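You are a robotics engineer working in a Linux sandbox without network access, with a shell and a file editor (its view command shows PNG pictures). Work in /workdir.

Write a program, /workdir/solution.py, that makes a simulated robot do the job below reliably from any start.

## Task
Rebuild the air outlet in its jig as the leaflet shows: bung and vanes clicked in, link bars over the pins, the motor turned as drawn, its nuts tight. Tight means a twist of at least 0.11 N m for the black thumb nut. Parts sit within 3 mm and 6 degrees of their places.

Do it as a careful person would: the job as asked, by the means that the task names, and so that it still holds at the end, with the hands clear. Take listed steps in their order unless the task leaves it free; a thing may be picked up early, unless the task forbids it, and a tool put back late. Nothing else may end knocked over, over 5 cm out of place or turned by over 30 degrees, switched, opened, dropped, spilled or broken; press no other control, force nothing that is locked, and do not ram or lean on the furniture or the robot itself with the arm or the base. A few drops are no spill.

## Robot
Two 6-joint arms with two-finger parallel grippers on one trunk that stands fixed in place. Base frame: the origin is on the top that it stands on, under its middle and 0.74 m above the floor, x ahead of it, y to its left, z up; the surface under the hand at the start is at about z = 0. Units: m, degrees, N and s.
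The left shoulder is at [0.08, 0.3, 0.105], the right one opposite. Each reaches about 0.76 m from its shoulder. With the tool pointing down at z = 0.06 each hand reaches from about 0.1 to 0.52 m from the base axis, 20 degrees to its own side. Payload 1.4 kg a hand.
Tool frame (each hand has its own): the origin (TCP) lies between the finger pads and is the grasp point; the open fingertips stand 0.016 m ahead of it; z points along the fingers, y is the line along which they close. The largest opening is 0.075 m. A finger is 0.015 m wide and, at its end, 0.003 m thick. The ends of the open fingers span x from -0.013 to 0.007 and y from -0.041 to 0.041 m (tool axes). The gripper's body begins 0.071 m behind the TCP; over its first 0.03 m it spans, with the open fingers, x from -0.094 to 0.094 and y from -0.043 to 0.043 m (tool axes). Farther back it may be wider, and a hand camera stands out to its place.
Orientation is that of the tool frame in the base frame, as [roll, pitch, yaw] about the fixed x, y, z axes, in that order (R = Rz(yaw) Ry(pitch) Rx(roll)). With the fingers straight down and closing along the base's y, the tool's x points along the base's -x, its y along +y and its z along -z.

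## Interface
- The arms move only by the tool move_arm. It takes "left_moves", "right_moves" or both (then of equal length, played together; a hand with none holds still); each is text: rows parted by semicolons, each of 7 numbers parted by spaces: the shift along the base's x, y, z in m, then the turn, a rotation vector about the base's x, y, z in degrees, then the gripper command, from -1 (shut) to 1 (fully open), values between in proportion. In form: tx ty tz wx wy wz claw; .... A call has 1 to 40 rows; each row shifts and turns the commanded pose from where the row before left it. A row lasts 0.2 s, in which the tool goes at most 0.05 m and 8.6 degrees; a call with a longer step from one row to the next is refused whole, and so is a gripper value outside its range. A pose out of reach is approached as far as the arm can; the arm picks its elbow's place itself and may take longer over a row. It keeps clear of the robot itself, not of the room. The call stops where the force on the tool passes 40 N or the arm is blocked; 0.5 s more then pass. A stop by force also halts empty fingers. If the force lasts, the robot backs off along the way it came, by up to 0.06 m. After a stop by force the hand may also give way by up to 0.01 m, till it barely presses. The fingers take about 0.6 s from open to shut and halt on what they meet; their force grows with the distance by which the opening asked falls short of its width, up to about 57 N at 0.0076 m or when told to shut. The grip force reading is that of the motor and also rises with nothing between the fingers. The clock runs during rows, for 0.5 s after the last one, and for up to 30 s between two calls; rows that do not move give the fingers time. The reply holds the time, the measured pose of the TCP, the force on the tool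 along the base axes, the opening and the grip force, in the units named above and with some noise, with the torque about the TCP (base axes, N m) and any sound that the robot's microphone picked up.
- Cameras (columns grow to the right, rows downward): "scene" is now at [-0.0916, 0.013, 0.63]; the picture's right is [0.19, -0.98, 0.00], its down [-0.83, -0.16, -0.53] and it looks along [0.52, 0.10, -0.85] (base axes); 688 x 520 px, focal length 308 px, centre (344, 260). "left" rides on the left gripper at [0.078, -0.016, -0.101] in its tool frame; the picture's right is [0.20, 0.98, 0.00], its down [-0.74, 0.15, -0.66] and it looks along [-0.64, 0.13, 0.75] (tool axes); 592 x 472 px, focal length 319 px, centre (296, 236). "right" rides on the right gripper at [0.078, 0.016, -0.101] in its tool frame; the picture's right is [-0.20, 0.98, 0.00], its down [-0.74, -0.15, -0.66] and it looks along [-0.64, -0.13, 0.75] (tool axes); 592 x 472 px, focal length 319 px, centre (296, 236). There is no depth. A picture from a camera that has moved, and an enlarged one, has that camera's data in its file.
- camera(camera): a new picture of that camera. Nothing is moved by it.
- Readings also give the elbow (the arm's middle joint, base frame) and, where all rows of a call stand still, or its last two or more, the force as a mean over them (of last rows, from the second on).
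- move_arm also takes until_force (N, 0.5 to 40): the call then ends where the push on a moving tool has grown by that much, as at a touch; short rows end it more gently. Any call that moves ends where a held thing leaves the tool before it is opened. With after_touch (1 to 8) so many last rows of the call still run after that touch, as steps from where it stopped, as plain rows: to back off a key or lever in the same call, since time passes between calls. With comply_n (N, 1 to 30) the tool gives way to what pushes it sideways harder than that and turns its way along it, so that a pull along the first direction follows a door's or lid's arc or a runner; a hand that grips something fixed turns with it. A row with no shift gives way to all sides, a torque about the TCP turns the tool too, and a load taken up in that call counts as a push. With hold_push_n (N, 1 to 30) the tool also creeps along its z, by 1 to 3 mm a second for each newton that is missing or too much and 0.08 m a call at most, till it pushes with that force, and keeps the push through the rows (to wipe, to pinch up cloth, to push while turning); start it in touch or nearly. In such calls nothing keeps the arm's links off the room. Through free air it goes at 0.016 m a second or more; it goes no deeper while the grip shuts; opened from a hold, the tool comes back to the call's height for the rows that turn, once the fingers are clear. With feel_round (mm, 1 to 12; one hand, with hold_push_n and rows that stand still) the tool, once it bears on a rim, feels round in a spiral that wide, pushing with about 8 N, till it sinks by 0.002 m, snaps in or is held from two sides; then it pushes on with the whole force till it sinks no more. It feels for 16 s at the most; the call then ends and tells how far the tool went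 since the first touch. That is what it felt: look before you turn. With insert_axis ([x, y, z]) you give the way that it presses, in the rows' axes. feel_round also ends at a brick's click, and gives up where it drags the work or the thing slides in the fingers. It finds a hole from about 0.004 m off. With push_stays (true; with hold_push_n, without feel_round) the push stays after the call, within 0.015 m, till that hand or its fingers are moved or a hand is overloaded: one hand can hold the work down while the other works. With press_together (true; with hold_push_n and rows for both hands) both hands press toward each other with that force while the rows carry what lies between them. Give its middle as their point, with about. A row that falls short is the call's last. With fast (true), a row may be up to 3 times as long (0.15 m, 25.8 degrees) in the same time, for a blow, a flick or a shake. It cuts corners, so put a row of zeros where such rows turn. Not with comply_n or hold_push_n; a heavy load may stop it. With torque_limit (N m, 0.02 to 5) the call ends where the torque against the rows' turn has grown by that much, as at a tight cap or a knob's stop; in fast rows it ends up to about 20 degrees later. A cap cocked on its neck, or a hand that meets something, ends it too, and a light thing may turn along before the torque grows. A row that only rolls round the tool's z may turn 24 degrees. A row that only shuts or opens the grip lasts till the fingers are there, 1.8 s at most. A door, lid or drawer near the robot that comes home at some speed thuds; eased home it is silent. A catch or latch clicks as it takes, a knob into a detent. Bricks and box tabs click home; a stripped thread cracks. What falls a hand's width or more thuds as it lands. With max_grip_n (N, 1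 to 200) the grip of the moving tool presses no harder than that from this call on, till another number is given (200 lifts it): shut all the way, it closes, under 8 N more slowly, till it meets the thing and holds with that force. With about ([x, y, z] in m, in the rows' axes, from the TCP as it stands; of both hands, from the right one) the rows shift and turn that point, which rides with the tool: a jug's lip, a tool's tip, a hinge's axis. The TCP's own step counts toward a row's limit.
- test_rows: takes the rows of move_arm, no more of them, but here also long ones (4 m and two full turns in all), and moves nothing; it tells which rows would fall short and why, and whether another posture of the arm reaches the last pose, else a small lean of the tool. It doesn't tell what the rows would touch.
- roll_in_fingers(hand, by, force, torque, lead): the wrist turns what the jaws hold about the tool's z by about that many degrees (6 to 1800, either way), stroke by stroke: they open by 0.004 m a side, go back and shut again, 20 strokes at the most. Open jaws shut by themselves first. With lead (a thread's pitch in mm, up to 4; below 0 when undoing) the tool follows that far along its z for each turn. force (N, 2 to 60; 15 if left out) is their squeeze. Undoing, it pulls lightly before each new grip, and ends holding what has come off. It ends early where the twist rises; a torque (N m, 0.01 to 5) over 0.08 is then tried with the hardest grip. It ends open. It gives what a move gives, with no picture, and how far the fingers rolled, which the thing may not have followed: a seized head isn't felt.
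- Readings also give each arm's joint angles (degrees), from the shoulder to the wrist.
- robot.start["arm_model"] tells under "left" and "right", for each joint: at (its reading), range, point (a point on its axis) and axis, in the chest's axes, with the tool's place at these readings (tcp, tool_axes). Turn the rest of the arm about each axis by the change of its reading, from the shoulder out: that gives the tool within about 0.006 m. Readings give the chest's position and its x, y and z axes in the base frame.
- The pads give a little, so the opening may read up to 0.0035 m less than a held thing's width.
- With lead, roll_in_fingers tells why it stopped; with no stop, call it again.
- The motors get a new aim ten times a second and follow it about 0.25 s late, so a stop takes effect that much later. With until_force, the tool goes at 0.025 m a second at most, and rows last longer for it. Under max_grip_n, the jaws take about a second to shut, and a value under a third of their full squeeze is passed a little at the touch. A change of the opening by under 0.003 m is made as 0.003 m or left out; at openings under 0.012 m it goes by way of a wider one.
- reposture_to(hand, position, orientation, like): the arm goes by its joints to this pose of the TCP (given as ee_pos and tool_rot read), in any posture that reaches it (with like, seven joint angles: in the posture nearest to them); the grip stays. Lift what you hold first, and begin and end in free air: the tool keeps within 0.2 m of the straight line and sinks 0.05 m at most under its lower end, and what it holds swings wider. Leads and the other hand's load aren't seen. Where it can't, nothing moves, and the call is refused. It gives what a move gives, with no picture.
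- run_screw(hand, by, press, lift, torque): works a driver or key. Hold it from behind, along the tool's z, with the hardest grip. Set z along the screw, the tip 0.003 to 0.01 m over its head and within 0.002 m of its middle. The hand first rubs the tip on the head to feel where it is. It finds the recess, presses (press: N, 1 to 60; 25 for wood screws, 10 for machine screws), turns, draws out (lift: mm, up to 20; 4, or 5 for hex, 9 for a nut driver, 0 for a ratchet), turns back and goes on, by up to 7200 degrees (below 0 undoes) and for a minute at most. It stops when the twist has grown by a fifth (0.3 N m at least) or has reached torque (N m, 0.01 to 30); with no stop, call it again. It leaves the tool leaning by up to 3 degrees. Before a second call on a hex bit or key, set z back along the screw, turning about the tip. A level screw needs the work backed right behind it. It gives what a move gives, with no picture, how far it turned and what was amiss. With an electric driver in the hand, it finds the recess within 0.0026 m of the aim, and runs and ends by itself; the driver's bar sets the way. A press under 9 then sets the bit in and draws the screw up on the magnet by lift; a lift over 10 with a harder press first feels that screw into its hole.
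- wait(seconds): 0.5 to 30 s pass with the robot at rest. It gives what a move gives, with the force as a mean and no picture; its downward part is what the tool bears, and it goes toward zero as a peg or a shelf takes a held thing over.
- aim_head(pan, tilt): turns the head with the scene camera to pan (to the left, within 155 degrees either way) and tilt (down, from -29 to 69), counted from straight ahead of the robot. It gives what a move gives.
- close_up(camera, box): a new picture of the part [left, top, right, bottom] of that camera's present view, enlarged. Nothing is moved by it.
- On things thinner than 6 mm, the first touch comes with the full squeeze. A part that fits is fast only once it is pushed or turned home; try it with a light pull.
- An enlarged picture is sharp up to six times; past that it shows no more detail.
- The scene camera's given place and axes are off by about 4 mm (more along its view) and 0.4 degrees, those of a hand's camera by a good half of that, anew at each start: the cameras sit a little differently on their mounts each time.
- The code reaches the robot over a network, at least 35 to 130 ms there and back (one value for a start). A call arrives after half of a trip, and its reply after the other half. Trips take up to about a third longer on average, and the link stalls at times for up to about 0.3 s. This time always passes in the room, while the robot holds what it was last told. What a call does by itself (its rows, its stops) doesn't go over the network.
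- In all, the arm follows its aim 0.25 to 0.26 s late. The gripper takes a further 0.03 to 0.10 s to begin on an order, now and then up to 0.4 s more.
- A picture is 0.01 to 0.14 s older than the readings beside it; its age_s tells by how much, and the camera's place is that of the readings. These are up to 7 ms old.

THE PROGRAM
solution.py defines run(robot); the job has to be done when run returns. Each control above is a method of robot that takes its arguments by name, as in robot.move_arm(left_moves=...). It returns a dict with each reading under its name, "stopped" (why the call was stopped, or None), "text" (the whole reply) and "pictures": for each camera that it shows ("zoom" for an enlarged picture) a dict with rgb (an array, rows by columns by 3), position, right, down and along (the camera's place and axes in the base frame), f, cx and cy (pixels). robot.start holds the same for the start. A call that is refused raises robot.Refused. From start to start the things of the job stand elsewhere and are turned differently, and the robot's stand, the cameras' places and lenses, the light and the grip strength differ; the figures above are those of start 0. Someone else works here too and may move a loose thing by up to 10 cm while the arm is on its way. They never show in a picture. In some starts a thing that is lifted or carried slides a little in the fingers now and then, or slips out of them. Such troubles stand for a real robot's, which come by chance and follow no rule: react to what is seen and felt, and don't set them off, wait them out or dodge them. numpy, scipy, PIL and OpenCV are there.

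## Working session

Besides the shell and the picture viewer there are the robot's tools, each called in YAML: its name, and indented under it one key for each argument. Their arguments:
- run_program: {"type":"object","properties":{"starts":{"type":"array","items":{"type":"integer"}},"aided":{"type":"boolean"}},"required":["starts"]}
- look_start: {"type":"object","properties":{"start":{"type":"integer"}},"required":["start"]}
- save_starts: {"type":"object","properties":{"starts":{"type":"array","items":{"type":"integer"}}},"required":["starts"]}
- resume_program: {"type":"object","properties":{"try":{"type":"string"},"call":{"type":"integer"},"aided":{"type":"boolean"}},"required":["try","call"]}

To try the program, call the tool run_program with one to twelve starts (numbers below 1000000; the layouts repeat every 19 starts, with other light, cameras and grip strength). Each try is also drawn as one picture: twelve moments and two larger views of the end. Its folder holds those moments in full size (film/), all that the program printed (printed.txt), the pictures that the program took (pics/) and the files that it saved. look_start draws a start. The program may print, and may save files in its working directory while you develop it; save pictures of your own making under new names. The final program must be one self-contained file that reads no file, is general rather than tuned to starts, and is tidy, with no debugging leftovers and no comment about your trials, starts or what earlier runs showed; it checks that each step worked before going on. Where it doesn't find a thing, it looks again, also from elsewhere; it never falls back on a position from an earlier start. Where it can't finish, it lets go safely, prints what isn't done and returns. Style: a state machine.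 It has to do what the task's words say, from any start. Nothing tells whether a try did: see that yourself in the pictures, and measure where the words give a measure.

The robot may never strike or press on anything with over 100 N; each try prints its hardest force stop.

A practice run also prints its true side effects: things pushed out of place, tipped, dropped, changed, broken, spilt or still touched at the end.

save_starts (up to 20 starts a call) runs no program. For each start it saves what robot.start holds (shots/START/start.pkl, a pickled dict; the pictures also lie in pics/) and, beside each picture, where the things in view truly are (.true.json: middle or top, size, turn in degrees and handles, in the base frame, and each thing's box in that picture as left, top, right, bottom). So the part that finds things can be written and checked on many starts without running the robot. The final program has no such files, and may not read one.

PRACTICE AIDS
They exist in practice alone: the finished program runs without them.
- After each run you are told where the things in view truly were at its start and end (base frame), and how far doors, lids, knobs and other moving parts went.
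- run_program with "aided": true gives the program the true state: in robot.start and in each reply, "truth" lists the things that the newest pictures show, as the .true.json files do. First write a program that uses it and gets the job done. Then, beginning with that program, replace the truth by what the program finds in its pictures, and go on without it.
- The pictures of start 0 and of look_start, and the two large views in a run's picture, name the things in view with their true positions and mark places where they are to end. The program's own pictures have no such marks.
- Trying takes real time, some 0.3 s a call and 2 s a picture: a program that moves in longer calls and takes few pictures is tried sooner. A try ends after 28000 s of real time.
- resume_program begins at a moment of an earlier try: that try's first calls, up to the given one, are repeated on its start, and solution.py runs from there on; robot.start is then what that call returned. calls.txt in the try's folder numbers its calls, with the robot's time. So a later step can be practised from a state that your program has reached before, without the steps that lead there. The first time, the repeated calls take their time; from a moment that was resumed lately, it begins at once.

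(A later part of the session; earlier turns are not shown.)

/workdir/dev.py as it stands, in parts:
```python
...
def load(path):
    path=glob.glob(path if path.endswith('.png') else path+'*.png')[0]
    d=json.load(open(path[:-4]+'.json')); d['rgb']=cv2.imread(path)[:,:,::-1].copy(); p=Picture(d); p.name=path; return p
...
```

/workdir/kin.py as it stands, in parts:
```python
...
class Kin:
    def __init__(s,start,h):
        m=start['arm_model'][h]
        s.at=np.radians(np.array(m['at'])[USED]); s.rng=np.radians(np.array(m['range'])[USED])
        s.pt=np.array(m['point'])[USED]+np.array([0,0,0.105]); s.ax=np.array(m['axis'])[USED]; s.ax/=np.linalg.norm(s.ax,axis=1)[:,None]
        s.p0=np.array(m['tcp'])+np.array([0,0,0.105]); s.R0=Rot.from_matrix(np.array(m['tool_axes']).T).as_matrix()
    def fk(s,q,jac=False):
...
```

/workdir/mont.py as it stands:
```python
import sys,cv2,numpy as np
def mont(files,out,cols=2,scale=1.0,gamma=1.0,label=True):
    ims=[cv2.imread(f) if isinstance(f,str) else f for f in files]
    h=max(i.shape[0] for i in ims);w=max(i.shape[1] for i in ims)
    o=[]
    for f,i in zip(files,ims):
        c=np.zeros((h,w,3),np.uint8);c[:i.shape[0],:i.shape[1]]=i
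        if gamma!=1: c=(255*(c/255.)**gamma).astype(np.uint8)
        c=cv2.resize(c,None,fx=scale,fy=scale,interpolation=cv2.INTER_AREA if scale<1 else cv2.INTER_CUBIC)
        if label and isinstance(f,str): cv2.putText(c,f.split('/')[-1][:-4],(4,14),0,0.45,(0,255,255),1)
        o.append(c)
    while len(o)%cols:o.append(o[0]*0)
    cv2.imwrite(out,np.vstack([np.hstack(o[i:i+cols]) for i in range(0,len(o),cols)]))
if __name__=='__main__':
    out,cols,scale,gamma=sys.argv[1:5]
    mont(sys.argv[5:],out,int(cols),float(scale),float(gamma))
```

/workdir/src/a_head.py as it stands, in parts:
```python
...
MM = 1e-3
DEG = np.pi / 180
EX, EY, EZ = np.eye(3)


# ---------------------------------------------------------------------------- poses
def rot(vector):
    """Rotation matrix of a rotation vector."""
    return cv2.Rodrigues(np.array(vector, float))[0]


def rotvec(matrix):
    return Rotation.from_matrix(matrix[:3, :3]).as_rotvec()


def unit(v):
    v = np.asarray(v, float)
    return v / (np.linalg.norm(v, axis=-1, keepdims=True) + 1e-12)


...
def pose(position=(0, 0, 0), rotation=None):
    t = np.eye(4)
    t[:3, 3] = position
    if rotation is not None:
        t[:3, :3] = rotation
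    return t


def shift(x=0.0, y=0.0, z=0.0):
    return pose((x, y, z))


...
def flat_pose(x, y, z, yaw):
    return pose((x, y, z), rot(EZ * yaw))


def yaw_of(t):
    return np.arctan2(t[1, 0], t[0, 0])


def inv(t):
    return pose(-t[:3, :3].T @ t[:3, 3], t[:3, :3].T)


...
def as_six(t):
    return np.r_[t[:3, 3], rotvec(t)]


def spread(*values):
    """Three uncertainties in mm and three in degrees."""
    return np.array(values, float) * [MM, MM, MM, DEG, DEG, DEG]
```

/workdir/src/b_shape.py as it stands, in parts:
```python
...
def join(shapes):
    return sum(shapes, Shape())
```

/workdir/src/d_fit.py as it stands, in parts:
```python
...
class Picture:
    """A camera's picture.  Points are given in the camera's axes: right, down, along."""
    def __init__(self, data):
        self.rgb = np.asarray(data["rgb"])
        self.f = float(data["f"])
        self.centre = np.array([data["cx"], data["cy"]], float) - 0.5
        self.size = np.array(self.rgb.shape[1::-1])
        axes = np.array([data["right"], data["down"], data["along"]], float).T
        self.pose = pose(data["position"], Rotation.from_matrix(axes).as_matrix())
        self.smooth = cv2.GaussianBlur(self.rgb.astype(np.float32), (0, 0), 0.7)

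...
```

```bash
cd /workdir && cat runs/007_start22/calls.txt | head -12; python3 -c "
import pickle
L=pickle.load(open('runs/007_start22/log.pkl','rb'))
for n,k,r in L[-8:]:
    print(n,{a:(b if len(str(b))<80 else str(b)[:80]) for a,b in k.items()}); print(r.get('stopped'),'|',r['text'][:900].replace('\n',' / ')); print([x for x in r])
" | cut -c1-1300 | tail -12
```

```text
1 1.0 s move_arm
2 3.4 s move_arm
3 4.6 s move_arm
4 5.8 s move_arm
5 6.8 s move_arm
6 7.9 s move_arm
7 8.9 s move_arm
8 9.9 s move_arm
9 10.9 s move_arm
10 11.9 s move_arm
11 12.9 s move_arm
12 13.9 s move_arm
move_arm {'left_moves': '0.00000 0.00000 0.00000 0.00000 0.00000 0.00000 -1.00000;0 0 0 0 0 0 -1.000;0 0 ', 'hold_push_n': 10}
None | time_s: 114.0 / left_ee_pos: [0.2113, 0.0966, 0.0161] / left_tool_rot: [-179.0, 1.7, 179.5] / left_ft_force: [1.1, -0.1, 11.8] / left_mean force: [0.11, 0.82, 8.64] / left_wrist_torque: [0.04, -0.02, 0.04] / left_finger_gap: 0.0 / left_finger_force: 39.0 / left_joint angles: [46.6, 5.9, 0.0, 123.7, 48.5, 90.5, 46.1] / left_elbow: [0.093, 0.2659, 0.3682] / right_ee_pos: [0.5606, -0.4219, 0.1398] / right_tool_rot: [179.7, 27.7, -179.9] / right_ft_force: [-0.3, 0.1, 0.4] / right_mean force: [-0.16, 0.16, 0.03] / right_wrist_torque: [-0.02, 0.0, -0.01] / right_finger_gap: 0.0749 / right_finger_force: 0.0 / right_joint angles: [-14.9, 44.8, 0.0, 40.3, 68.1, 82.8, -13.3] / right_elbow: [0.2591, -0.3531, 0.2931] / left joints allow a turn about the tool's z of: [180.0, -70.0] / chest position: [0.0001, 0.0, 0.1048] / chest axes: [[1.0, 0.0, 0.0001], [0.0, 1.0, 0.0], [-0.0001, 0.0, 1.0]]
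['stopped', 'text', 'time_s', 'left_ee_pos', 'left_tool_rot', 'left_ft_force', 'left_mean force', 'left_wrist_torque', 'left_finger_gap', 'left_finger_force', 'left_joint angles', 'left_elbow', 'right_ee_pos', 'right_tool_rot', 'right_ft_force', 'right_mean force', 'right_wrist_torque', 'right_finger_gap', 'right_finger_force', 'right_joint angles', 'right_elbow', "left joints allow a turn about the tool's z of", 'chest position', 'chest axes', 'pictures', 'real']
move_arm {'left_moves': '0.00000 0.00000 0.00000 0.00000 0.00000 0.00000 -1.00000;0 0 0 0 0 0 -1.000;0 0 '}
None | time_s: 115.2 / left_ee_pos: [0.2112, 0.0966, 0.0161] / left_tool_rot: [-179.0, 1.7, 179.5] / left_ft_force: [-0.2, 0.8, 10.5] / left_mean force: [-0.05, 0.89, 11.52] / left_wrist_torque: [0.05, 0.0, 0.03] / left_finger_gap: 0.0 / left_finger_force: 38.8 / left_joint angles: [46.6, 5.9, 0.0, 123.7, 48.5, 90.5, 46.1] / left_elbow: [0.0919, 0.2661, 0.3682] / right_ee_pos: [0.5606, -0.4219, 0.1398] / right_tool_rot: [179.7, 27.8, -179.9] / right_ft_force: [-0.7, 0.4, 0.0] / right_mean force: [-0.3, 0.44, -0.29] / right_wrist_torque: [0.0, -0.07, 0.03] / right_finger_gap: 0.0749 / right_finger_force: 0.0 / right_joint angles: [-14.9, 44.8, 0.0, 40.3, 68.1, 82.8, -13.3] / right_elbow: [0.2591, -0.3531, 0.2931] / left joints allow a turn about the tool's z of: [180.0, -70.0] / chest position: [0.0001, 0.0, 0.1048] / chest axes: [[1.0, 0.0, 0.0001], [0.0, 1.0, 0.0], [-0.0001, 0.0, 1.0]]
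['stopped', 'text', 'time_s', 'left_ee_pos', 'left_tool_rot', 'left_ft_force', 'left_mean force', 'left_wrist_torque', 'left_finger_gap', 'left_finger_force', 'left_joint angles', 'left_elbow', 'right_ee_pos', 'right_tool_rot', 'right_ft_force', 'right_mean force', 'right_wrist_torque', 'right_finger_gap', 'right_finger_force', 'right_joint angles', 'right_elbow', "left joints allow a turn about the tool's z of", 'chest position', 'chest axes', 'pictures', 'real']
move_arm {'left_moves': '0.00000 0.00000 0.01000 0.00000 0.00000 0.00000 -1.00000;0 0 0 0 0 0 -1.000;0 0 '}
None | time_s: 116.4 / left_ee_pos: [0.2113, 0.0968, 0.0163] / left_tool_rot: [-179.0, 1.7, 179.6] / left_ft_force: [-1.3, 1.4, 3.4] / left_mean force: [-0.43, 1.33, 4.18] / left_wrist_torque: [-0.03, -0.05, 0.0] / left_finger_gap: 0.0 / left_finger_force: 38.5 / left_joint angles: [46.5, 5.9, 0.0, 123.7, 48.5, 90.5, 46.0] / left_elbow: [0.0919, 0.2661, 0.3682] / right_ee_pos: [0.5606, -0.422, 0.1398] / right_tool_rot: [179.7, 27.8, -180.0] / right_ft_force: [0.3, 0.4, 0.5] / right_mean force: [-0.28, 0.24, -0.21] / right_wrist_torque: [-0.03, 0.01, 0.01] / right_finger_gap: 0.0749 / right_finger_force: 0.1 / right_joint angles: [-14.9, 44.8, 0.0, 40.3, 68.1, 82.8, -13.3] / right_elbow: [0.2591, -0.3531, 0.2931] / left joints allow a turn about the tool's z of: [180.0, -70.0] / chest position: [0.0001, 0.0, 0.1048] / chest axes: [[1.0, 0.0, 0.0], [0.0, 1.0, 0.0], [0.0, 0.0, 1.0]]
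['stopped', 'text', 'time_s', 'left_ee_pos', 'left_tool_rot', 'left_ft_force', 'left_mean force', 'left_wrist_torque', 'left_finger_gap', 'left_finger_force', 'left_joint angles', 'left_elbow', 'right_ee_pos', 'right_tool_rot', 'right_ft_force', 'right_mean force', 'right_wrist_torque', 'right_finger_gap', 'right_finger_force', 'right_joint angles', 'right_elbow', "left joints allow a turn about the tool's z of", 'chest position', 'chest axes', 'pictures', 'real']
move_arm {'left_moves': '0.00000 0.00000 0.01000 0.00000 0.00000 0.00000 -1.00000;0 0 0 0 0 0 -1.000;0 0 '}
None | time_s: 117.7 / left_ee_pos: [0.2095, 0.0987, 0.0181] / left_tool_rot: [-179.5, 1.2, 179.6] / left_ft_force: [-1.1, 0.9, -1.7] / left_mean force: [-0.87, 0.95, -1.47] / left_wrist_torque: [-0.04, -0.02, 0.0] / left_finger_gap: 0.0 / left_finger_force: 38.8 / left_joint angles: [46.5, 5.8, 0.0, 123.4, 49.6, 90.5, 46.0] / left_elbow: [0.0919, 0.2661, 0.3682] / right_ee_pos: [0.5606, -0.422, 0.1398] / right_tool_rot: [179.7, 27.8, -179.9] / right_ft_force: [-0.3, 0.4, -1.0] / right_mean force: [0.19, 0.08, -0.11] / right_wrist_torque: [0.01, 0.0, 0.0] / right_finger_gap: 0.0749 / right_finger_force: 0.1 / right_joint angles: [-14.9, 44.8, 0.0, 40.3, 68.1, 82.8, -13.3] / right_elbow: [0.2591, -0.3531, 0.2931] / left joints allow a turn about the tool's z of: [180.0, -70.0] / chest position: [0.0001, 0.0, 0.1048] / chest axes: [[1.0, 0.0, 0.0], [0.0, 1.0, 0.0], [0.0, 0.0, 1.0]]
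['stopped', 'text', 'time_s', 'left_ee_pos', 'left_tool_rot', 'left_ft_force', 'left_mean force', 'left_wrist_torque', 'left_finger_gap', 'left_finger_force', 'left_joint angles', 'left_elbow', 'right_ee_pos', 'right_tool_rot', 'right_ft_force', 'right_mean force', 'right_wrist_torque', 'right_finger_gap', 'right_finger_force', 'right_joint angles', 'right_elbow', "left joints allow a turn about the tool's z of", 'chest position', 'chest axes', 'pictures', 'real']
```

```bash
cd /workdir && cat > src/e_arm.py <<'EOF'

# ----------------------------------------------------------------------------- arms

class Chain:
    """Kinematics of one arm.  The methods take any number of postures at once."""

    USED = [0, 1, 3, 4, 5, 6]

    def __init__(self, start, side):
        model, chest = start["arm_model"][side], np.array(start["chest position"])
        self.at, self.range = (np.radians(model[k])[self.USED] for k in ("at", "range"))
        self.points = np.array(model["point"])[self.USED] + chest
        self.axes = unit(np.array(model["axis"])[self.USED])
        self.home = pose(model["tcp"] + chest, square(np.transpose(model["tool_axes"])))
        self.twists = np.zeros((6, 4, 4))
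        self.twists[:, :3, :3] = np.cross(np.eye(3), self.axes[:, None])
        self.twists[:, :3, 3] = np.cross(self.points, self.axes)

    def links(self, q):
        """How each link has moved from the start."""
        angle = (q - self.at)[..., None, None]
        t = np.eye(4) + np.sin(angle) * self.twists + (1 - np.cos(angle)) * (self.twists @ self.twists)
        for k in range(1, 6):
            t[..., k, :, :] = t[..., k - 1, :, :] @ t[..., k, :, :]
        return t

    def tool(self, q):
        return self.links(q)[..., 5, :, :] @ self.home

    def joints(self, links):
        return np.einsum("...kij,kj->...ki", links[..., :3, :3], self.points) + links[..., :3, 3]

    def jacobian(self, q):
        links = self.links(q)
        tool = links[..., 5, :, :] @ self.home
        axes = np.einsum("...kij,kj->...ki", links[..., :3, :3], self.axes)
        swing = np.cross(axes, tool[..., None, :3, 3] - self.joints(links))
        return tool, np.concatenate([swing, axes], -1).swapaxes(-1, -2)

    def solve(self, goals, seed=None):
        """Joint angles for tool poses, and whether they reach them."""
        shape, goals = goals.shape[:-2], goals.reshape(-1, 4, 4)
        q = np.tile(self.at if seed is None else seed, (len(goals), 1))
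        if seed is None:
            wrists = [t[..., :3, :] @ (-0.04, 0, -0.18, 1) - self.points[0] for t in (goals, self.home)]
            bearing, first = (np.arctan2(w[..., 1], w[..., 0]) for w in wrists)
            q[:, 0] += (bearing - first) * self.axes[0, 2]
        left = np.zeros(len(goals))
        busy = np.arange(len(goals))
        for _ in range(30):
            tool, jacobian = self.jacobian(q[busy])
            twist = goals[busy, :3, :3] @ tool[:, :3, :3].swapaxes(1, 2)
            miss = np.c_[goals[busy, :3, 3] - tool[:, :3, 3], Rotation.from_matrix(twist).as_rotvec()]
            left[busy] = np.abs(miss).max(1)
            back = jacobian.swapaxes(1, 2)
            step = np.linalg.solve(back @ jacobian + 1e-5 * np.eye(6), back @ miss[..., None])[..., 0]
            step /= np.maximum(1, np.abs(step).max(1, keepdims=True) / 0.5)
            before = q[busy]
            q[busy] = np.clip(before + step, *self.range.T)
            busy = busy[np.abs(q[busy] - before).max(1) > 1e-5]
            if not len(busy):
                break
        return q.reshape(shape + (6,)), (left < 1e-4).reshape(shape)
EOF
python3 - <<'EOF'
import re
s=open('/workdir/src/a_head.py').read()
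s=s.replace('''def unit(v):''','''def square(matrix):
    """The rotation nearest to a matrix of rounded numbers."""
    return Rotation.from_matrix(np.array(matrix, float)).as_matrix()


def unit(v):''')
open('/workdir/src/a_head.py','w').write(s)
EOF
cat > t1.py <<'EOF'
from dev import *
import time
s=pickle.load(open('shots/0/start.pkl','rb'))
c=Chain(s,'left')
rng=np.random.default_rng(0)
q=np.radians(rng.uniform([-80,-20,35,-20,30,-110],[80,80,150,85,150,110],(1000,6)))
T=c.tool(q); t=time.time(); q2,ok=c.solve(T); print(time.time()-t,ok.mean(),(np.abs(q2-q).max(1)<1e-3).mean())
t=time.time(); c.solve(T[0]); print(time.time()-t)
for h in ('left','right'):
    c=Chain(s,h); print(inv(c.home)@Picture(s['pictures'][h]).pose*1000)
for n in ('089_right','090_zoom'): print(json.load(open('runs/005_start0/pics/%s.json'%n)))
EOF
python3 t1.py; R=runs/005_start0/pics; python3 mont.py tmp/a.png 3 1.0 0.5 $R/112_right.png $R/115_right.png $R/118_right.png $R/113_zoom.png $R/116_zoom.png $R/119_zoom.png
```

```text
0.03945040702819824 0.984 0.984
0.004697561264038086
[[ 203.01 -737.88 -643.68   77.43]
 [ 979.18  152.74  133.73  -17.08]
 [  -0.36 -657.42  753.52 -101.41]
 [   0.      0.      0.   1000.  ]]
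[[-202.72 -738.04 -643.58   78.92]
 [ 979.24 -152.81 -133.21   15.34]
 [  -0.03 -657.22  753.7   -99.66]
 [   0.      0.      0.   1000.  ]]
{'position': [0.3836, -0.2925, 0.1105], 'right': [0.159, 0.9815, 0.1071], 'down': [0.2952, -0.1508, 0.9434], 'along': [0.9421, -0.1184, -0.3138], 'f': 319.2, 'cx': 296.0, 'cy': 236.0, 'age_s': 0.042}
{'position': [0.3846, -0.2929, 0.1101], 'right': [0.157, 0.9816, 0.1084], 'down': [0.29, -0.1508, 0.945], 'along': [0.9441, -0.1168, -0.3083], 'f': 797.2, 'cx': 334.7, 'cy': 474.5, 'age_s': 0.029}
```

View /workdir/tmp/a.png

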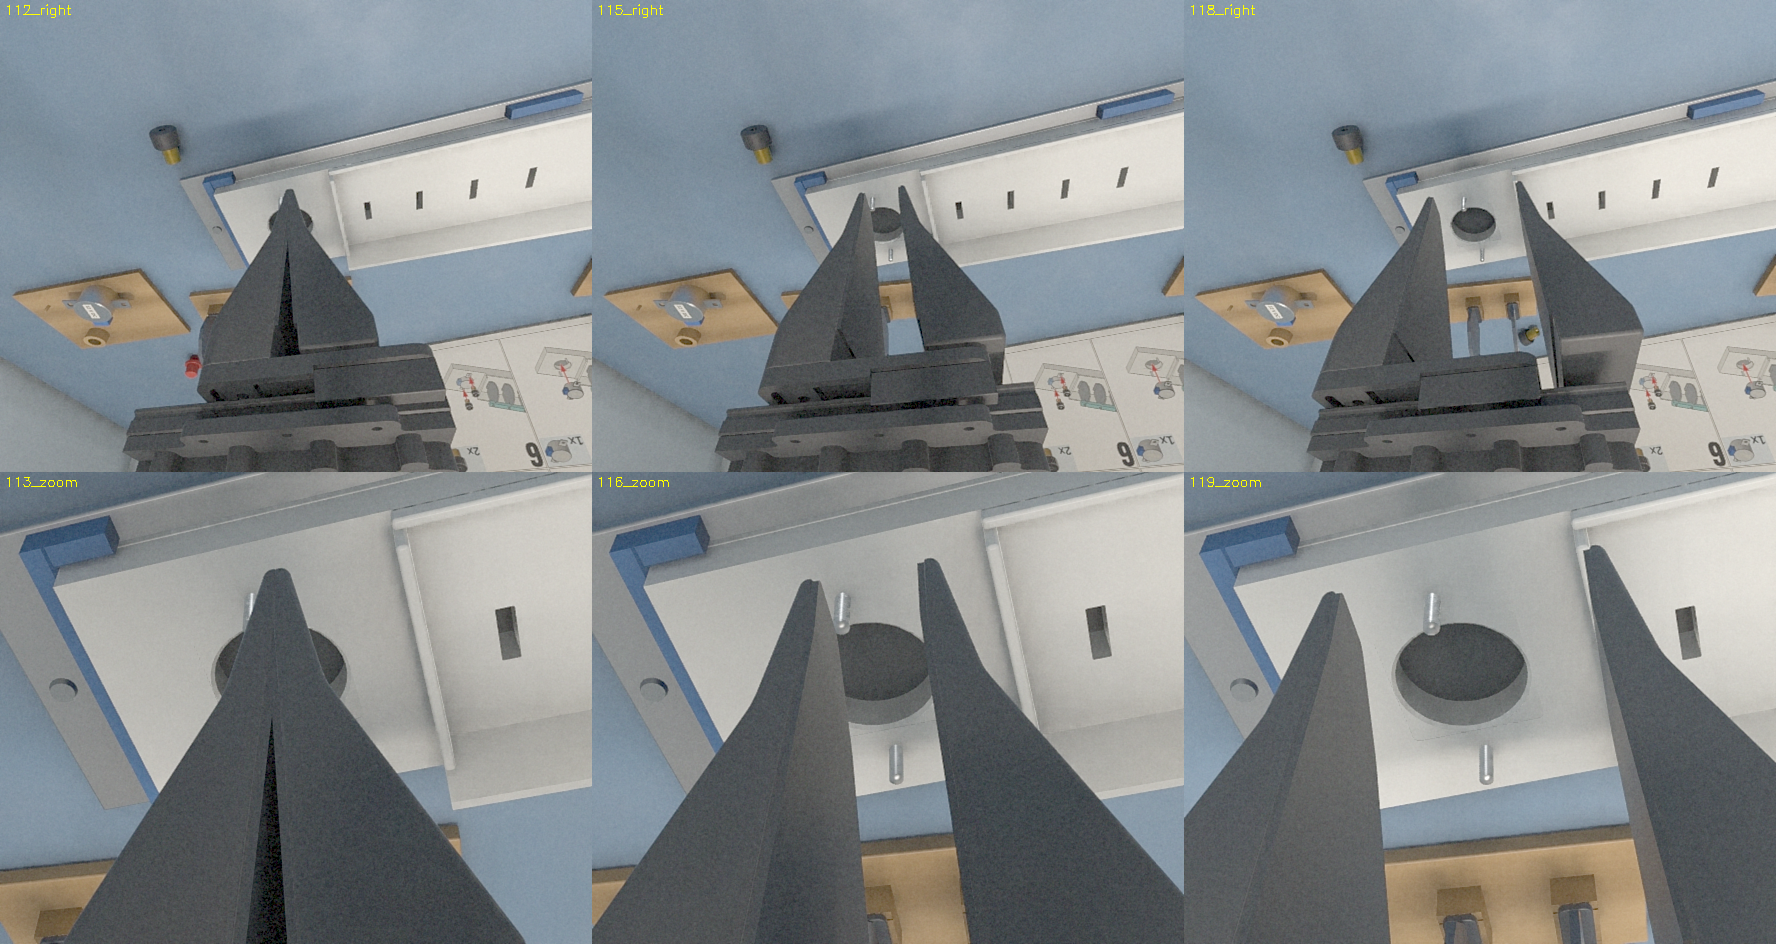

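```bash
cd /workdir && cat > t1.py <<'EOF'
from dev import *
for i in range(19):
    s=pickle.load(open('shots/%d/start.pkl'%i,'rb')); o='%2d'%i
    for c in ('scene','left','right'):
        p=Picture(s['pictures'][c]); v=np.log(p.smooth[::3,::3].reshape(-1,3)+2)
        b=v[:,2]-v[:,0]; g=v[:,1]-(v[:,0]+v[:,2])/2
        m=(b>.25)&(b<.9)&(abs(g)<.15)&(v[:,2]>3.7)
        o+=' | %.2f tab %s b%.2f g%.2f L5-95 %d-%d'%(m.mean(),np.exp(np.median(v[m],0)).astype(int),np.median(b[m]),np.median(g[m]),*np.percentile(np.exp(v[m,1]),[5,95]))
    print(o)
ims=[]
for i in (1,4,8,9,13,17):
    for c in ('scene','right'): ims.append('shots/%d/pics/000_%s.png'%(i,c))
mont(ims,'tmp/a.png',4,0.55,label=False)
EOF
python3 t1.py
```

```text
 0 | 0.25 tab [ 74  89 103] b0.32 g0.02 L5-95 67-113 | 0.42 tab [61 74 86] b0.34 g0.02 L5-95 43-100 | 0.37 tab [ 66  84 101] b0.41 g0.03 L5-95 55-115
 1 | 0.40 tab [ 73  95 115] b0.45 g0.03 L5-95 66-118 | 0.51 tab [54 70 84] b0.43 g0.04 L5-95 44-97 | 0.46 tab [53 70 85] b0.46 g0.03 L5-95 44-90
 2 | 0.25 tab [54 73 92] b0.51 g0.03 L5-95 50-95 | 0.39 tab [45 61 75] b0.52 g0.05 L5-95 38-71 | 0.51 tab [56 73 87] b0.43 g0.04 L5-95 48-100
 3 | 0.39 tab [53 71 86] b0.48 g0.05 L5-95 48-96 | 0.50 tab [ 68  87 103] b0.42 g0.04 L5-95 48-101 | 0.34 tab [51 68 82] b0.45 g0.04 L5-95 39-99
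 4 | 0.31 tab [ 72  91 113] b0.44 g0.01 L5-95 57-111 | 0.49 tab [ 65  85 108] b0.49 g0.01 L5-95 56-107 | 0.39 tab [ 65  83 103] b0.46 g0.01 L5-95 52-100
 5 | 0.30 tab [ 83 113 137] b0.48 g0.05 L5-95 62-141 | 0.36 tab [68 85 98] b0.35 g0.04 L5-95 53-110 | 0.54 tab [ 70  85 100] b0.36 g0.02 L5-95 57-121
 6 | 0.36 tab [ 68  90 110] b0.47 g0.04 L5-95 63-128 | 0.40 tab [ 77 101 123] b0.47 g0.03 L5-95 55-124 | 0.46 tab [ 67  93 118] b0.56 g0.04 L5-95 53-126
 7 | 0.38 tab [ 70  90 113] b0.47 g0.02 L5-95 62-123 | 0.43 tab [ 60  80 102] b0.52 g0.03 L5-95 47-102 | 0.41 tab [60 79 96] b0.44 g0.03 L5-95 49-115
 8 | 0.28 tab [ 68  84 101] b0.38 g0.02 L5-95 62-112 | 0.55 tab [54 69 84] b0.43 g0.02 L5-95 42-93 | 0.43 tab [64 80 95] b0.38 g0.02 L5-95 50-110
 9 | 0.27 tab [53 68 78] b0.38 g0.06 L5-95 40-93 | 0.34 tab [56 72 84] b0.40 g0.05 L5-95 44-101 | 0.40 tab [61 77 89] b0.36 g0.04 L5-95 46-99
10 | 0.36 tab [63 78 94] b0.40 g0.01 L5-95 55-99 | 0.45 tab [ 62  82 100] b0.46 g0.03 L5-95 56-106 | 0.44 tab [57 71 84] b0.38 g0.02 L5-95 48-106
11 | 0.35 tab [ 73  93 104] b0.35 g0.06 L5-95 69-123 | 0.58 tab [65 85 97] b0.39 g0.07 L5-95 55-120 | 0.43 tab [ 73  94 110] b0.40 g0.05 L5-95 59-132
12 | 0.29 tab [65 79 96] b0.39 g-0.00 L5-95 50-98 | 0.49 tab [52 67 84] b0.47 g0.01 L5-95 52-91 | 0.35 tab [ 64  80 102] b0.46 g-0.01 L5-95 49-99
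13 | 0.41 tab [ 59  79 100] b0.52 g0.03 L5-95 44-101 | 0.47 tab [48 67 84] b0.55 g0.04 L5-95 42-95 | 0.46 tab [52 70 88] b0.52 g0.03 L5-95 42-87
14 | 0.28 tab [ 78 105 130] b0.50 g0.04 L5-95 73-135 | 0.49 tab [ 69  96 121] b0.54 g0.05 L5-95 46-120 | 0.52 tab [ 73  99 123] b0.50 g0.04 L5-95 47-141
15 | 0.46 tab [ 60  79 101] b0.53 g0.00 L5-95 54-102 | 0.46 tab [52 71 94] b0.58 g0.02 L5-95 43-83 | 0.43 tab [54 74 96] b0.57 g0.03 L5-95 48-96
16 | 0.37 tab [ 77  94 114] b0.38 g0.00 L5-95 70-123 | 0.36 tab [ 65  84 104] b0.47 g0.02 L5-95 45-113 | 0.50 tab [ 69  90 114] b0.50 g0.02 L5-95 55-122
17 | 0.40 tab [65 79 95] b0.37 g0.01 L5-95 59-103 | 0.42 tab [52 65 78] b0.41 g0.02 L5-95 41-85 | 0.40 tab [54 71 89] b0.49 g0.02 L5-95 47-94
18 | 0.39 tab [65 80 97] b0.39 g0.01 L5-95 61-103 | 0.44 tab [55 66 79] b0.36 g0.00 L5-95 45-83 | 0.45 tab [56 71 88] b0.44 g0.02 L5-95 42-86
```

View /workdir/tmp/a.png

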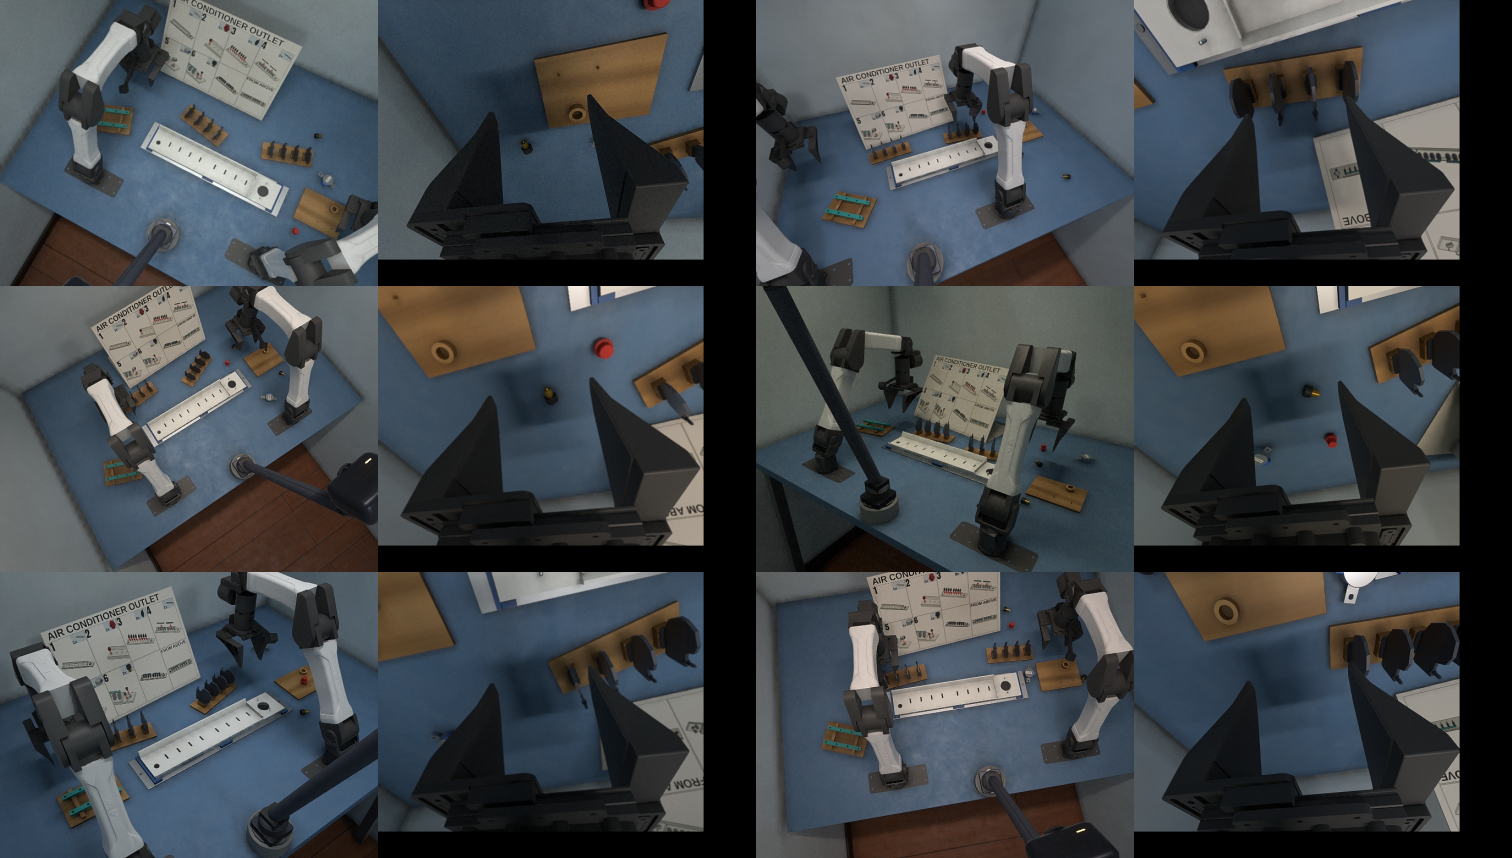

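```bash
cd /workdir && cat > t1.py <<'EOF'
from dev import *
R='runs/005_start0/pics/'
def f(p): 
    v=np.log(p.smooth+4); return np.stack([v.mean(2),v[...,2]-v[...,0],v[...,1]-(v[...,0]+v[...,2])/2],-1)
for cam,items in (('left',[('023',dict(vane=(300,190),vane2=(420,80),holder=(320,95),board=(230,100),table=(100,100),shadow=(420,250),leaf=(400,400))),('041',dict(bar=(250,215),barside=(250,195),board=(300,130),boardsh=(230,260),finger=(470,420))),('004',dict(deck=(120,100),slot=(185,142),drain=(480,182),block=(548,118),plate=(300,45),wall=(150,195)))]),
  ('right',[('072',dict(top=(240,230),label=(283,195),side=(280,145),ear=(185,215),plug=(280,312),board=(420,150))),('090',dict(top=(283,262),side=(283,225),stem=(283,155),table=(100,100))),('096',dict(head=(258,225),face=(240,185),brass=(263,270),table=(400,100))),('119',dict(deck=(200,150),well=(278,180),slot=(505,150),block=(80,65),plate=(40,180),wall=(540,300)))])):
    x=f(load(R+'000_'+cam)).reshape(-1,3); m=(x[:,1]>.25)&(x[:,1]<.9)&(abs(x[:,2])<.15)&(x[:,0]>3.7); t=np.median(x[m],0); print(cam,t)
    for n,pts in items:
        x=f(load(R+n))-t+[0,.42,.03]
        print(n,' '.join('%s%s'%(k,x[v-1:v+2,u-1:u+2].mean((0,1)).round(2)) for k,(u,v) in pts.items()))
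EOF
python3 t1.py; python3 -c "
from dev import *
o=pickle.load(open('tmp/parts.pkl','rb'))
for k,(p,g) in o.items(): print(k,{a:round(float(b),1) for a,b in p.items()})"
```

```text
left [4.32 0.33 0.02]
023 vane[-1.82  0.13 -0.04] vane2[-1.32 -0.18 -0.04] holder[-1.7  -0.92  0.09] board[-0.63 -0.68  0.09] table[-0.13  0.44  0.04] shadow[-0.14  0.4   0.03] leaf[ 0.65 -0.09  0.02]
041 bar[-0.5   1.05  0.53] barside[-0.79  1.01  0.48] board[-0.51 -0.64  0.1 ] boardsh[-0.73 -0.74  0.12] finger[-1.45  0.23  0.05]
004 deck[ 0.96 -0.07  0.02] slot[-0.81 -0.05  0.04] drain[-0.71 -0.04  0.03] block[-0.26  0.86  0.01] plate[ 0.88 -0.01  0.01] wall[ 0.64 -0.06  0.03]
right [4.44 0.4  0.03]
072 top[-0.28  0.05  0.02] label[-0.01 -0.11  0.04] side[-0.35 -0.14 -0.03] ear[-0.23  0.07  0.02] plug[-0.64  1.18  0.03] board[-0.15 -0.7   0.07]
090 top[-0.93 -1.3  -0.5 ] side[-1.19 -1.18 -0.52] stem[-1.73 -1.11 -0.46] table[-0.81  0.56  0.04]
096 head[-1.1   0.01 -0.01] face[-1.5   0.51 -0.01] brass[-0.78 -1.43  0.54] table[0.03 0.39 0.01]
119 deck[ 0.47 -0.02  0.02] well[-1.13  0.19  0.05] slot[-1.11 -0.06  0.03] block[-0.67  1.1   0.06] plate[0.15 0.06 0.02] wall[-0.96  0.23  0.03]
v {'x0': 12.9, 'z0': 2.7, 'x1': 25.7, 'z1': 3.0, 'x2': 27.8, 'z2': 8.1, 'x3': 28.0, 'z3': 40.8, 'x4': 10.2, 'z4': 40.7, 'x5': 6.3, 'z5': 53.0, 'x6': -3.5, 'z6': 57.2, 'x7': -17.8, 'z7': 53.1, 'x8': -26.0, 'z8': 40.6, 'x9': -28.0, 'z9': 30.5, 'x10': -22.3, 'z10': 12.1, 'x11': -8.5, 'z11': 2.8, 't': 1.6, 'cx': 13.9, 'cy': 6.0, 'cr': 2.9, 'cx0': 3.7, 'cz': 0.0, 'pr': 1.8, 'pz1': 52.0, 'pr2': 0.2, 'pz': 54.7, 'px': 22.2, 'br': 3.4, 'bz': 40.7, 'hx': 13.9, 'hy': 8.1, 'hz': 12.0}
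b {'w': 6.1, 'h': 8.0, 'hx': 2.7, 'hy': 2.7, 'hr': 2.0, 'pitch': 38.1}
m {'r': 17.4, 'h': 20.9, 'ew': 6.1, 'e0': 11.3, 'e1': 11.3, 'hx': 2.6, 'hy': 2.6, 'hr': 2.0, 'hd': 27.0, 'pw': 7.9, 'py': 23.4, 'p0': 11.2, 'p1': 20.4}
g {'r0': 5.6, 'r1': 6.9, 'z0': 2.1, 'z1': 10.6, 'z2': 13.7, 'r2': 8.0}
n {'r': 5.3, 'z': 12.1, 'R': 9.0, 'c': 0.0}
```

```bash
cd /workdir && cat >> src/e_arm.py <<'EOF'


class Arm:
    """One arm: what it reads, what it was last told, and how its joints trail that.

    A joint comes to rest a dead band short of its aim, so each aim is set that much
    ahead of the angle wanted.  The band and a bias are learnt from every free move.
    Tool poses given to or by an arm are true ones, as far as the calibration knows.
    """

    BAND = np.array([0.5, 1.1, 1.0, 1.5, 1.15, 0.95]) * DEG

    def __init__(self, robot, side, calibration):
        self.robot, self.side, self.calibration = robot, side, calibration
        self.chain = Chain(robot.start, side)
        self.q, self.aim, self.claw = self.chain.at, self.chain.home, 1.0
        self.slack = np.zeros(6)
        self.lag = np.c_[np.zeros(6), self.BAND]
        self.lag_doubt = np.eye(2) * (self.BAND[:, None, None] * 0.4) ** 2
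        self.take(robot.start)

    def take(self, reply):
        """Takes the readings; the finer ones of the tool's place sharpen the angles."""
        q = np.radians(reply[self.side + "_joint angles"])[Chain.USED]
        tool, jacobian = self.chain.jacobian(q)
        swing, miss = jacobian[:3], reply[self.side + "_ee_pos"] - tool[:3, 3]
        self.set_angles(q + swing.T @ np.linalg.solve(swing @ swing.T + 0.02 * np.eye(3), miss))
        self.gap = reply[self.side + "_finger_gap"]
        self.force = np.array(reply.get(self.side + "_mean force", reply[self.side + "_ft_force"]))
        self.reply = reply

    def set_angles(self, q):
        self.slack = np.clip(self.slack + (q - self.q) / (0.17 * DEG), -1, 1)
        self.calibration.age(self, np.abs(q - self.q).max())
        self.q = q

    def true_angles(self):
        return self.q + self.calibration.error(self, self.q, self.slack)

    def tool(self):
        return self.chain.tool(self.true_angles())

    def line(self, goal, start=None, step=0.02):
        """True postures along a straight line, or None where one is out of reach."""
        start = self.true_angles() if start is None else start
        first = self.chain.tool(start)
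        move, twist = goal[:3, 3] - first[:3, 3], rotvec(goal @ first.T * np.outer([1, 1, 1, 0], [1, 1, 1, 0]))
        n = int(max(np.linalg.norm(move) / step, np.linalg.norm(twist) * 0.2 / step)) + 1
        poses = [pose(first[:3, 3] + s * move, rot(s * twist) @ first[:3, :3]) for s in np.arange(1, n + 1) / n]
        path, reached = self.chain.solve(np.array(poses), start)
        return path if reached.all() else None

    def send(self, aims, **options):
        """Moves the aim through some poses.  Returns why the arm stopped early, if it did."""
        rows = []
        for aim in aims:
            move, twist = aim[:3, 3] - self.aim[:3, 3], rotvec(aim[:3, :3] @ self.aim[:3, :3].T) / DEG
            n = int(max(np.linalg.norm(move) / 0.048, np.linalg.norm(twist) / 8.3)) + 1
            row = np.r_[move / n, twist / n, self.claw].round(5)
            rows += [" ".join("%.5f" % v for v in row)] * n
            self.aim = pose(self.aim[:3, 3] + n * row[:3], rot(n * row[3:6] * DEG) @ self.aim[:3, :3])
        for k in range(0, len(rows), 40):
            self.take(self.robot.move_arm(**{self.side + "_moves": ";".join(rows[k:k + 40])}, **options))
            if self.reply["stopped"]:
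                self.lose_aim()
                break
        return self.reply["stopped"]

    def lose_aim(self):
        """The robot has set the aim by itself: it is now somewhere near the tool."""
        self.aim = self.chain.tool(self.q)
        self.lag[:, 0] = 0
        self.lag_doubt[:, 0, 0] += (1.5 * self.BAND) ** 2

    def follow(self, path, rest=2, free=True, **options):
        """Goes through true postures, with all joints starting and arriving together."""
        begin = self.true_angles()
        steps = np.diff(np.vstack([begin, path]), axis=0)
        ways = np.clip(steps * min(len(steps), 4) / (0.12 * DEG), -1, 1) ** 3
        slack = self.slack + (ways - self.slack) * np.abs(ways)
        angles = path - self.calibration.error(self, self.q + path - begin, slack)
        leads = self.lag[:, 0] + self.lag[:, 1] * ways
        aims = np.vstack([self.q + leads[0], angles + leads] + [angles[-1] + leads[-1]] * rest)
        aims = np.clip(aims, *(self.chain.range + (0.01, -0.01)).T)
        before = self.q
        stopped = self.send(self.chain.tool(aims), **options)
        if free and not stopped:
            last_leg = np.abs(np.sum(steps * (np.cumprod((steps * steps[-1] > 0)[::-1], 0)[::-1]), 0))
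            self.learn(aims[-1], ways[-1], np.minimum(last_leg, np.abs(self.q - before) + last_leg / 2),
                       np.abs(steps).sum(0))
        return stopped

    def learn(self, aim, ways, last_leg, travel):
        for j in range(6):
            doubt, h = self.lag_doubt[j], np.array([1.0, ways[j]])
            doubt += np.diag([0.02, 0.015]) * self.BAND[j] ** 2 * min(travel[j] / (5 * DEG) + 0.15, 1.5)
            if abs(ways[j]) == 1 and last_leg[j] > 0.15 * DEG:
                noise = (0.1 * self.BAND[j]) ** 2 * (1 + (0.5 * DEG / last_leg[j]) ** 2)
                gain = doubt @ h / (h @ doubt @ h + noise)
                self.lag[j] += gain * (aim[j] - self.q[j] - h @ self.lag[j])
                doubt -= np.outer(gain, h @ doubt)
        self.lag[:, 1] = np.clip(self.lag[:, 1], 0.3 * self.BAND, 2.2 * self.BAND)

    def grip(self, gap, **options):
        self.claw = float(np.clip(2 * gap / OPEN - 1, -1, 1))
        return self.send([self.aim] * 2, **options)


class Calibration:
    """The frame's place and the errors of the joint readings, learnt from views of the frame.

    A joint's error is an offset, a sag that grows with the tool's lever, the play of its
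    gear, and a rest that is forgotten as the arm moves on.
    """

    PART = {"left": slice(3, 27), "right": slice(27, 51)}
    SPREAD = np.array([[3, 3, 3, 3, 3, 3], [0, 3, 3, 6, 6, 0], [0.2] * 6, [0.15] * 6]) * DEG

    def __init__(self):
        self.x = np.zeros(51)
        self.doubt = np.diag(np.r_[0, 0, 0, self.SPREAD.ravel(), self.SPREAD.ravel()] ** 2)

    def place_frame(self, frame, doubt):
        self.x[:3] = frame[0, 3], frame[1, 3], yaw_of(frame)
        self.doubt[:3], self.doubt[:, :3] = 0, 0
        self.doubt[:3, :3] = np.diag(np.square(doubt))

    def frame(self):
        return flat_pose(*self.x[:2], 0, self.x[2])

    @staticmethod
    def terms(arm, q, slack):
        lever = arm.chain.jacobian(q)[1][..., 2, :]
        return np.stack(np.broadcast_arrays(1.0, lever, -slack, 1.0), -2)

    def error(self, arm, q, slack):
        return np.sum(self.terms(arm, q, slack) * self.x[self.PART[arm.side]].reshape(4, 6), -2)

    def age(self, arm, travel):
        rest = np.arange(51)[self.PART[arm.side]][-6:]
        kept = np.exp(-travel / (25 * DEG))
        self.x[rest] *= kept
        self.doubt[rest] *= kept
        self.doubt[:, rest] *= kept
        self.doubt[rest, rest] += (1 - kept ** 2) * self.SPREAD[3] ** 2

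    def expect(self, arm, mount):
        """The frame in the axes of a hand's camera, and how that changes with the unknowns."""
        q, frame, h = arm.true_angles(), self.frame(), 1e-5
        cameras = arm.chain.tool(q + h * np.eye(7, 6, -1)) @ mount
        seen = inv(cameras[0]) @ frame
        by_joint = np.array([as_six(inv(seen) @ inv(c) @ frame) / h for c in cameras[1:]]).T
        slope = np.zeros((6, 51))
        slope[:2, :2], slope[5, 2] = frame[:2, :2].T, 1
        slope[:, self.PART[arm.side]] = (by_joint[:, None] * self.terms(arm, arm.q, arm.slack)).reshape(6, 24)
        return seen, slope

    def observe(self, arm, mount, fit):
        noise = 2 * fit.covariance + np.diag(spread(0.1, 0.1, 0.1, 0.03, 0.03, 0.02) ** 2)
        before = self.x.copy()
        for _ in range(3):
            seen, slope = self.expect(arm, mount)
            gain = self.doubt @ slope.T @ np.linalg.inv(slope @ self.doubt @ slope.T + noise)
            self.x = before + gain @ (as_six(inv(seen) @ fit.pose) + slope @ (self.x - before))
        self.doubt = self.doubt - gain @ slope @ self.doubt
        self.doubt = (self.doubt + self.doubt.T) / 2
EOF
python3 - <<'EOF'
s=open('/workdir/src/e_arm.py').read()
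s=s.replace("rotvec(goal @ first.T * np.outer([1, 1, 1, 0], [1, 1, 1, 0]))","rotvec(goal @ inv(first))")
s=s.replace("rotvec(aim[:3, :3] @ self.aim[:3, :3].T) / DEG","rotvec(aim @ inv(self.aim)) / DEG")
open('/workdir/src/e_arm.py','w').write(s)
s=open('/workdir/src/d_fit.py').read()
s=s.replace('''        axes = np.array([data["right"], data["down"], data["along"]], float).T
        self.pose = pose(data["position"], Rotation.from_matrix(axes).as_matrix())
''','''        self.pose = pose(data["position"], square(np.transpose([data[k] for k in ("right", "down", "along")])))
''')
open('/workdir/src/d_fit.py','w').write(s)
s=open('/workdir/src/a_head.py').read()
s=s.replace("EX, EY, EZ = np.eye(3)\n","EX, EY, EZ = np.eye(3)\nOPEN = 75 * MM\n")
open('/workdir/src/a_head.py','w').write(s)
EOF
cat > build.py <<'EOF'
"""python3 build.py [exp.py] : src/* (+ experiment) -> solution.py"""
import glob,sys
s=''.join(open(f).read() for f in sorted(glob.glob('/workdir/src/*.py')))
for f in sys.argv[1:]: s+='\n\n'+open(f).read()
open('/workdir/solution.py','w').write(s); compile(s,'solution.py','exec'); print(len(s.splitlines()),'lines')
EOF
mkdir -p exp; cat > exp/e1.py <<'EOF'
import pickle,time
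np.set_printoptions(precision=2,suppress=True,linewidth=200)
DOWN=np.diag([-1.,1,-1])
def hand(p,yaw=0,tilt=0,roll=0): return pose(p,rot(EZ*yaw*DEG)@rot(-EY*tilt*DEG)@rot(EX*roll*DEG)@DOWN)
def err(a,g):
    t=a.tool(); return np.r_[(t[:3,3]-g[:3,3])*1000,rotvec(t@inv(g))/DEG]
def run(robot):
    cal=Calibration(); L=Arm(robot,'left',cal); R=Arm(robot,'right',cal)
    rng=np.random.default_rng(1); log=[]
    def go(a,g,step=0.04,tag='',**k):
        s=a.follow(a.line(g,step=step),**k); e=err(a,g); log.append((tag,e)); 
        if s: print('STOP',s)
        return e
    go(R,hand([.3,-.3,.2])); go(L,hand([.3,.3,.2]))
    for i in range(8):
        a=(L,R)[i%2]; p=np.array([rng.uniform(.22,.36),(1,-1)[i%2]*rng.uniform(.1,.3),.2]); yw,ti=rng.uniform(-30,30),rng.uniform(0,20)
        e=go(a,hand(p,yw,ti),tag='far'); o='%s far %s'%(a.side[0],e[:3])
        for k in range(3):
            p=p+[*rng.normal(0,.0015,2),-.015]; g=hand(p,yw,ti)
            e=go(a,g,.005,'down'); o+=' down %s'%e[:3].round(1)
            for r in range(2):
                e=go(a,g,.005,'fix%d'%r); o+=' %.1f'%np.linalg.norm(e[:2])
        print(o); print('   lag',a.lag.T/DEG)
    for t in ('far','down','fix0','fix1'): print(t,np.sqrt(np.mean([e**2 for k,e in log if k==t],0)))
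    # reposture
    for d in ([0,0,0],[0,0,.01],[.02,.02,0]):
        g=L.chain.tool(L.q)@shift(*d); t0=L.reply['time_s']
        r=robot.reposture_to(hand='left',position=list(map(float,g[:3,3])),orientation=list(map(float,Rotation.from_matrix(g[:3,:3]).as_euler('xyz',degrees=True))),like=L.reply['left_joint angles'])
        L.take(r); print('repost',r['time_s']-t0,err(L,g),r['text'][:100].replace('\n','/'))
    L.aim=g; L.lag[:,0]=0
    # views of the right gripper with the left camera
    go(L,hand([.25,.25,.25]))
    for yr,yl,gp in ((0,-90,.075),(0,-90,0),(90,-90,.03),(40,-90,.03)):
        go(R,hand([.28,-.12,.15],yr)); R.grip(gp)
        go(L,hand([.28,.10,.16],yl,15,0),rest=4)
        robot.camera(camera='left'); robot.close_up(camera='left',box=[170,150,420,350]); print(R.q/DEG,R.gap,R.reply['right_ee_pos'],R.reply['right_tool_rot'])
        if gp==0: go(L,hand([.28,.2,.16],yl,15,0))
EOF
python3 build.py exp/e1.py
```

```text
660 lines
```

```bash
cd /workdir && sed -i 's/hand(\[.28,.10,.16\],yl,15,0)/hand([.28,.07,.21],yl,40,0)/; s/hand(\[.28,.2,.16\],yl,15,0)/hand([.28,.17,.21],yl,40,0)/' exp/e1.py && python3 build.py exp/e1.py && cat > t1.py <<'EOF'
from dev import *
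s=pickle.load(open('shots/0/start.pkl','rb'))
exec(open('exp/e1.py').read())
for h,g in (('left',hand([.28,.07,.21],-90,40)),('left',hand([.28,.17,.21],-90,40)),('right',hand([.28,-.12,.15],90)),('right',hand([.28,-.12,.15],0))):
    q,ok=Chain(s,h).solve(g); print(q/DEG,ok)
EOF
python3 t1.py
```

```text
660 lines
[ 35.5   -5.66  94.65  65.03  58.45 -47.04] True
[ 14.5  -10.75  97.55  81.32  51.52 -71.34] True
[ 45.5    9.35  88.83  81.83  90.   -44.49] True
[34.26 10.59 87.35 82.05 90.   34.26] True
```

run_program:
  starts: [0]

```text
start 0: the program crashed; ended at 0 s after 0 calls; force stops 0; side effects: none; picture: runs/008_start0/film.png
truly, at the start (base frame, m): link bar middle [0.384, 0.477, 0.021], turned -112.0 degrees; link bar middle [0.43, 0.459, 0.021], turned -112.0 degrees; swing motor middle [0.371, -0.34, 0.019], turned -14.0 degrees; air vane middle [0.475, 0.282, 0.042], turned -95.0 degrees; air vane middle [0.471, 0.242, 0.042], turned -95.0 degrees; air vane middle [0.467, 0.202, 0.042], turned -95.0 degrees; air vane middle [0.464, 0.162, 0.042], turned -95.0 degrees; air vane middle [0.434, -0.113, 0.042], turned -96.0 degrees; air vane middle [0.43, -0.153, 0.042], turned -96.0 degrees; air vane middle [0.426, -0.193, 0.042], turned -96.0 degrees; air vane middle [0.422, -0.233, 0.042], turned -96.0 degrees; black thumb nut middle [0.236, -0.189, 0.009], turned -10.0 degrees; black thumb nut middle [0.506, -0.105, 0.009], turned 124.0 degrees; drain bung middle [0.521, -0.312, 0.013], turned 178.0 degrees; motor board middle [0.402, -0.36, 0.01], turned -90.0 degrees; vane board middle [0.473, 0.222, 0.01], turned -95.0 degrees
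truly, at the end (base frame, m): link bar middle [0.384, 0.477, 0.021], turned -112.0 degrees; link bar middle [0.43, 0.459, 0.021], turned -112.0 degrees; swing motor middle [0.371, -0.34, 0.019], turned -14.0 degrees; air vane middle [0.475, 0.282, 0.042], turned -95.0 degrees; air vane middle [0.471, 0.242, 0.042], turned -95.0 degrees; air vane middle [0.467, 0.202, 0.042], turned -95.0 degrees; air vane middle [0.464, 0.162, 0.042], turned -95.0 degrees; air vane middle [0.434, -0.113, 0.042], turned -96.0 degrees; air vane middle [0.43, -0.153, 0.042], turned -96.0 degrees; air vane middle [0.426, -0.193, 0.042], turned -96.0 degrees; air vane middle [0.422, -0.233, 0.042], turned -96.0 degrees; black thumb nut middle [0.236, -0.189, 0.009], turned -10.0 degrees; black thumb nut middle [0.506, -0.105, 0.009], turned 124.0 degrees; drain bung middle [0.521, -0.312, 0.013], turned 178.0 degrees; motor board middle [0.402, -0.36, 0.01], turned -90.0 degrees; vane board middle [0.473, 0.222, 0.01], turned -95.0 degrees
Traceback (most recent call last):
  File "solution.py", line 637, in run
    go(R,hand([.3,-.3,.2])); go(L,hand([.3,.3,.2]))
    ~~^^^^^^^^^^^^^^^^^^^^^
  File "solution.py", line 634, in go
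    s=a.follow(a.line(g,step=step),**k); e=err(a,g); log.append((tag,e));
  File "solution.py", line 533, in follow
    steps = np.diff(np.vstack([begin, path]), axis=0)
                    ~~~~~~~~~^^^^^^^^^^^^^^^
ValueError: all the input array dimensions except for the concatenation axis must match exactly, but along dimension 1, the array at index 0 has size 6 and the array at index 1 has size 1
```

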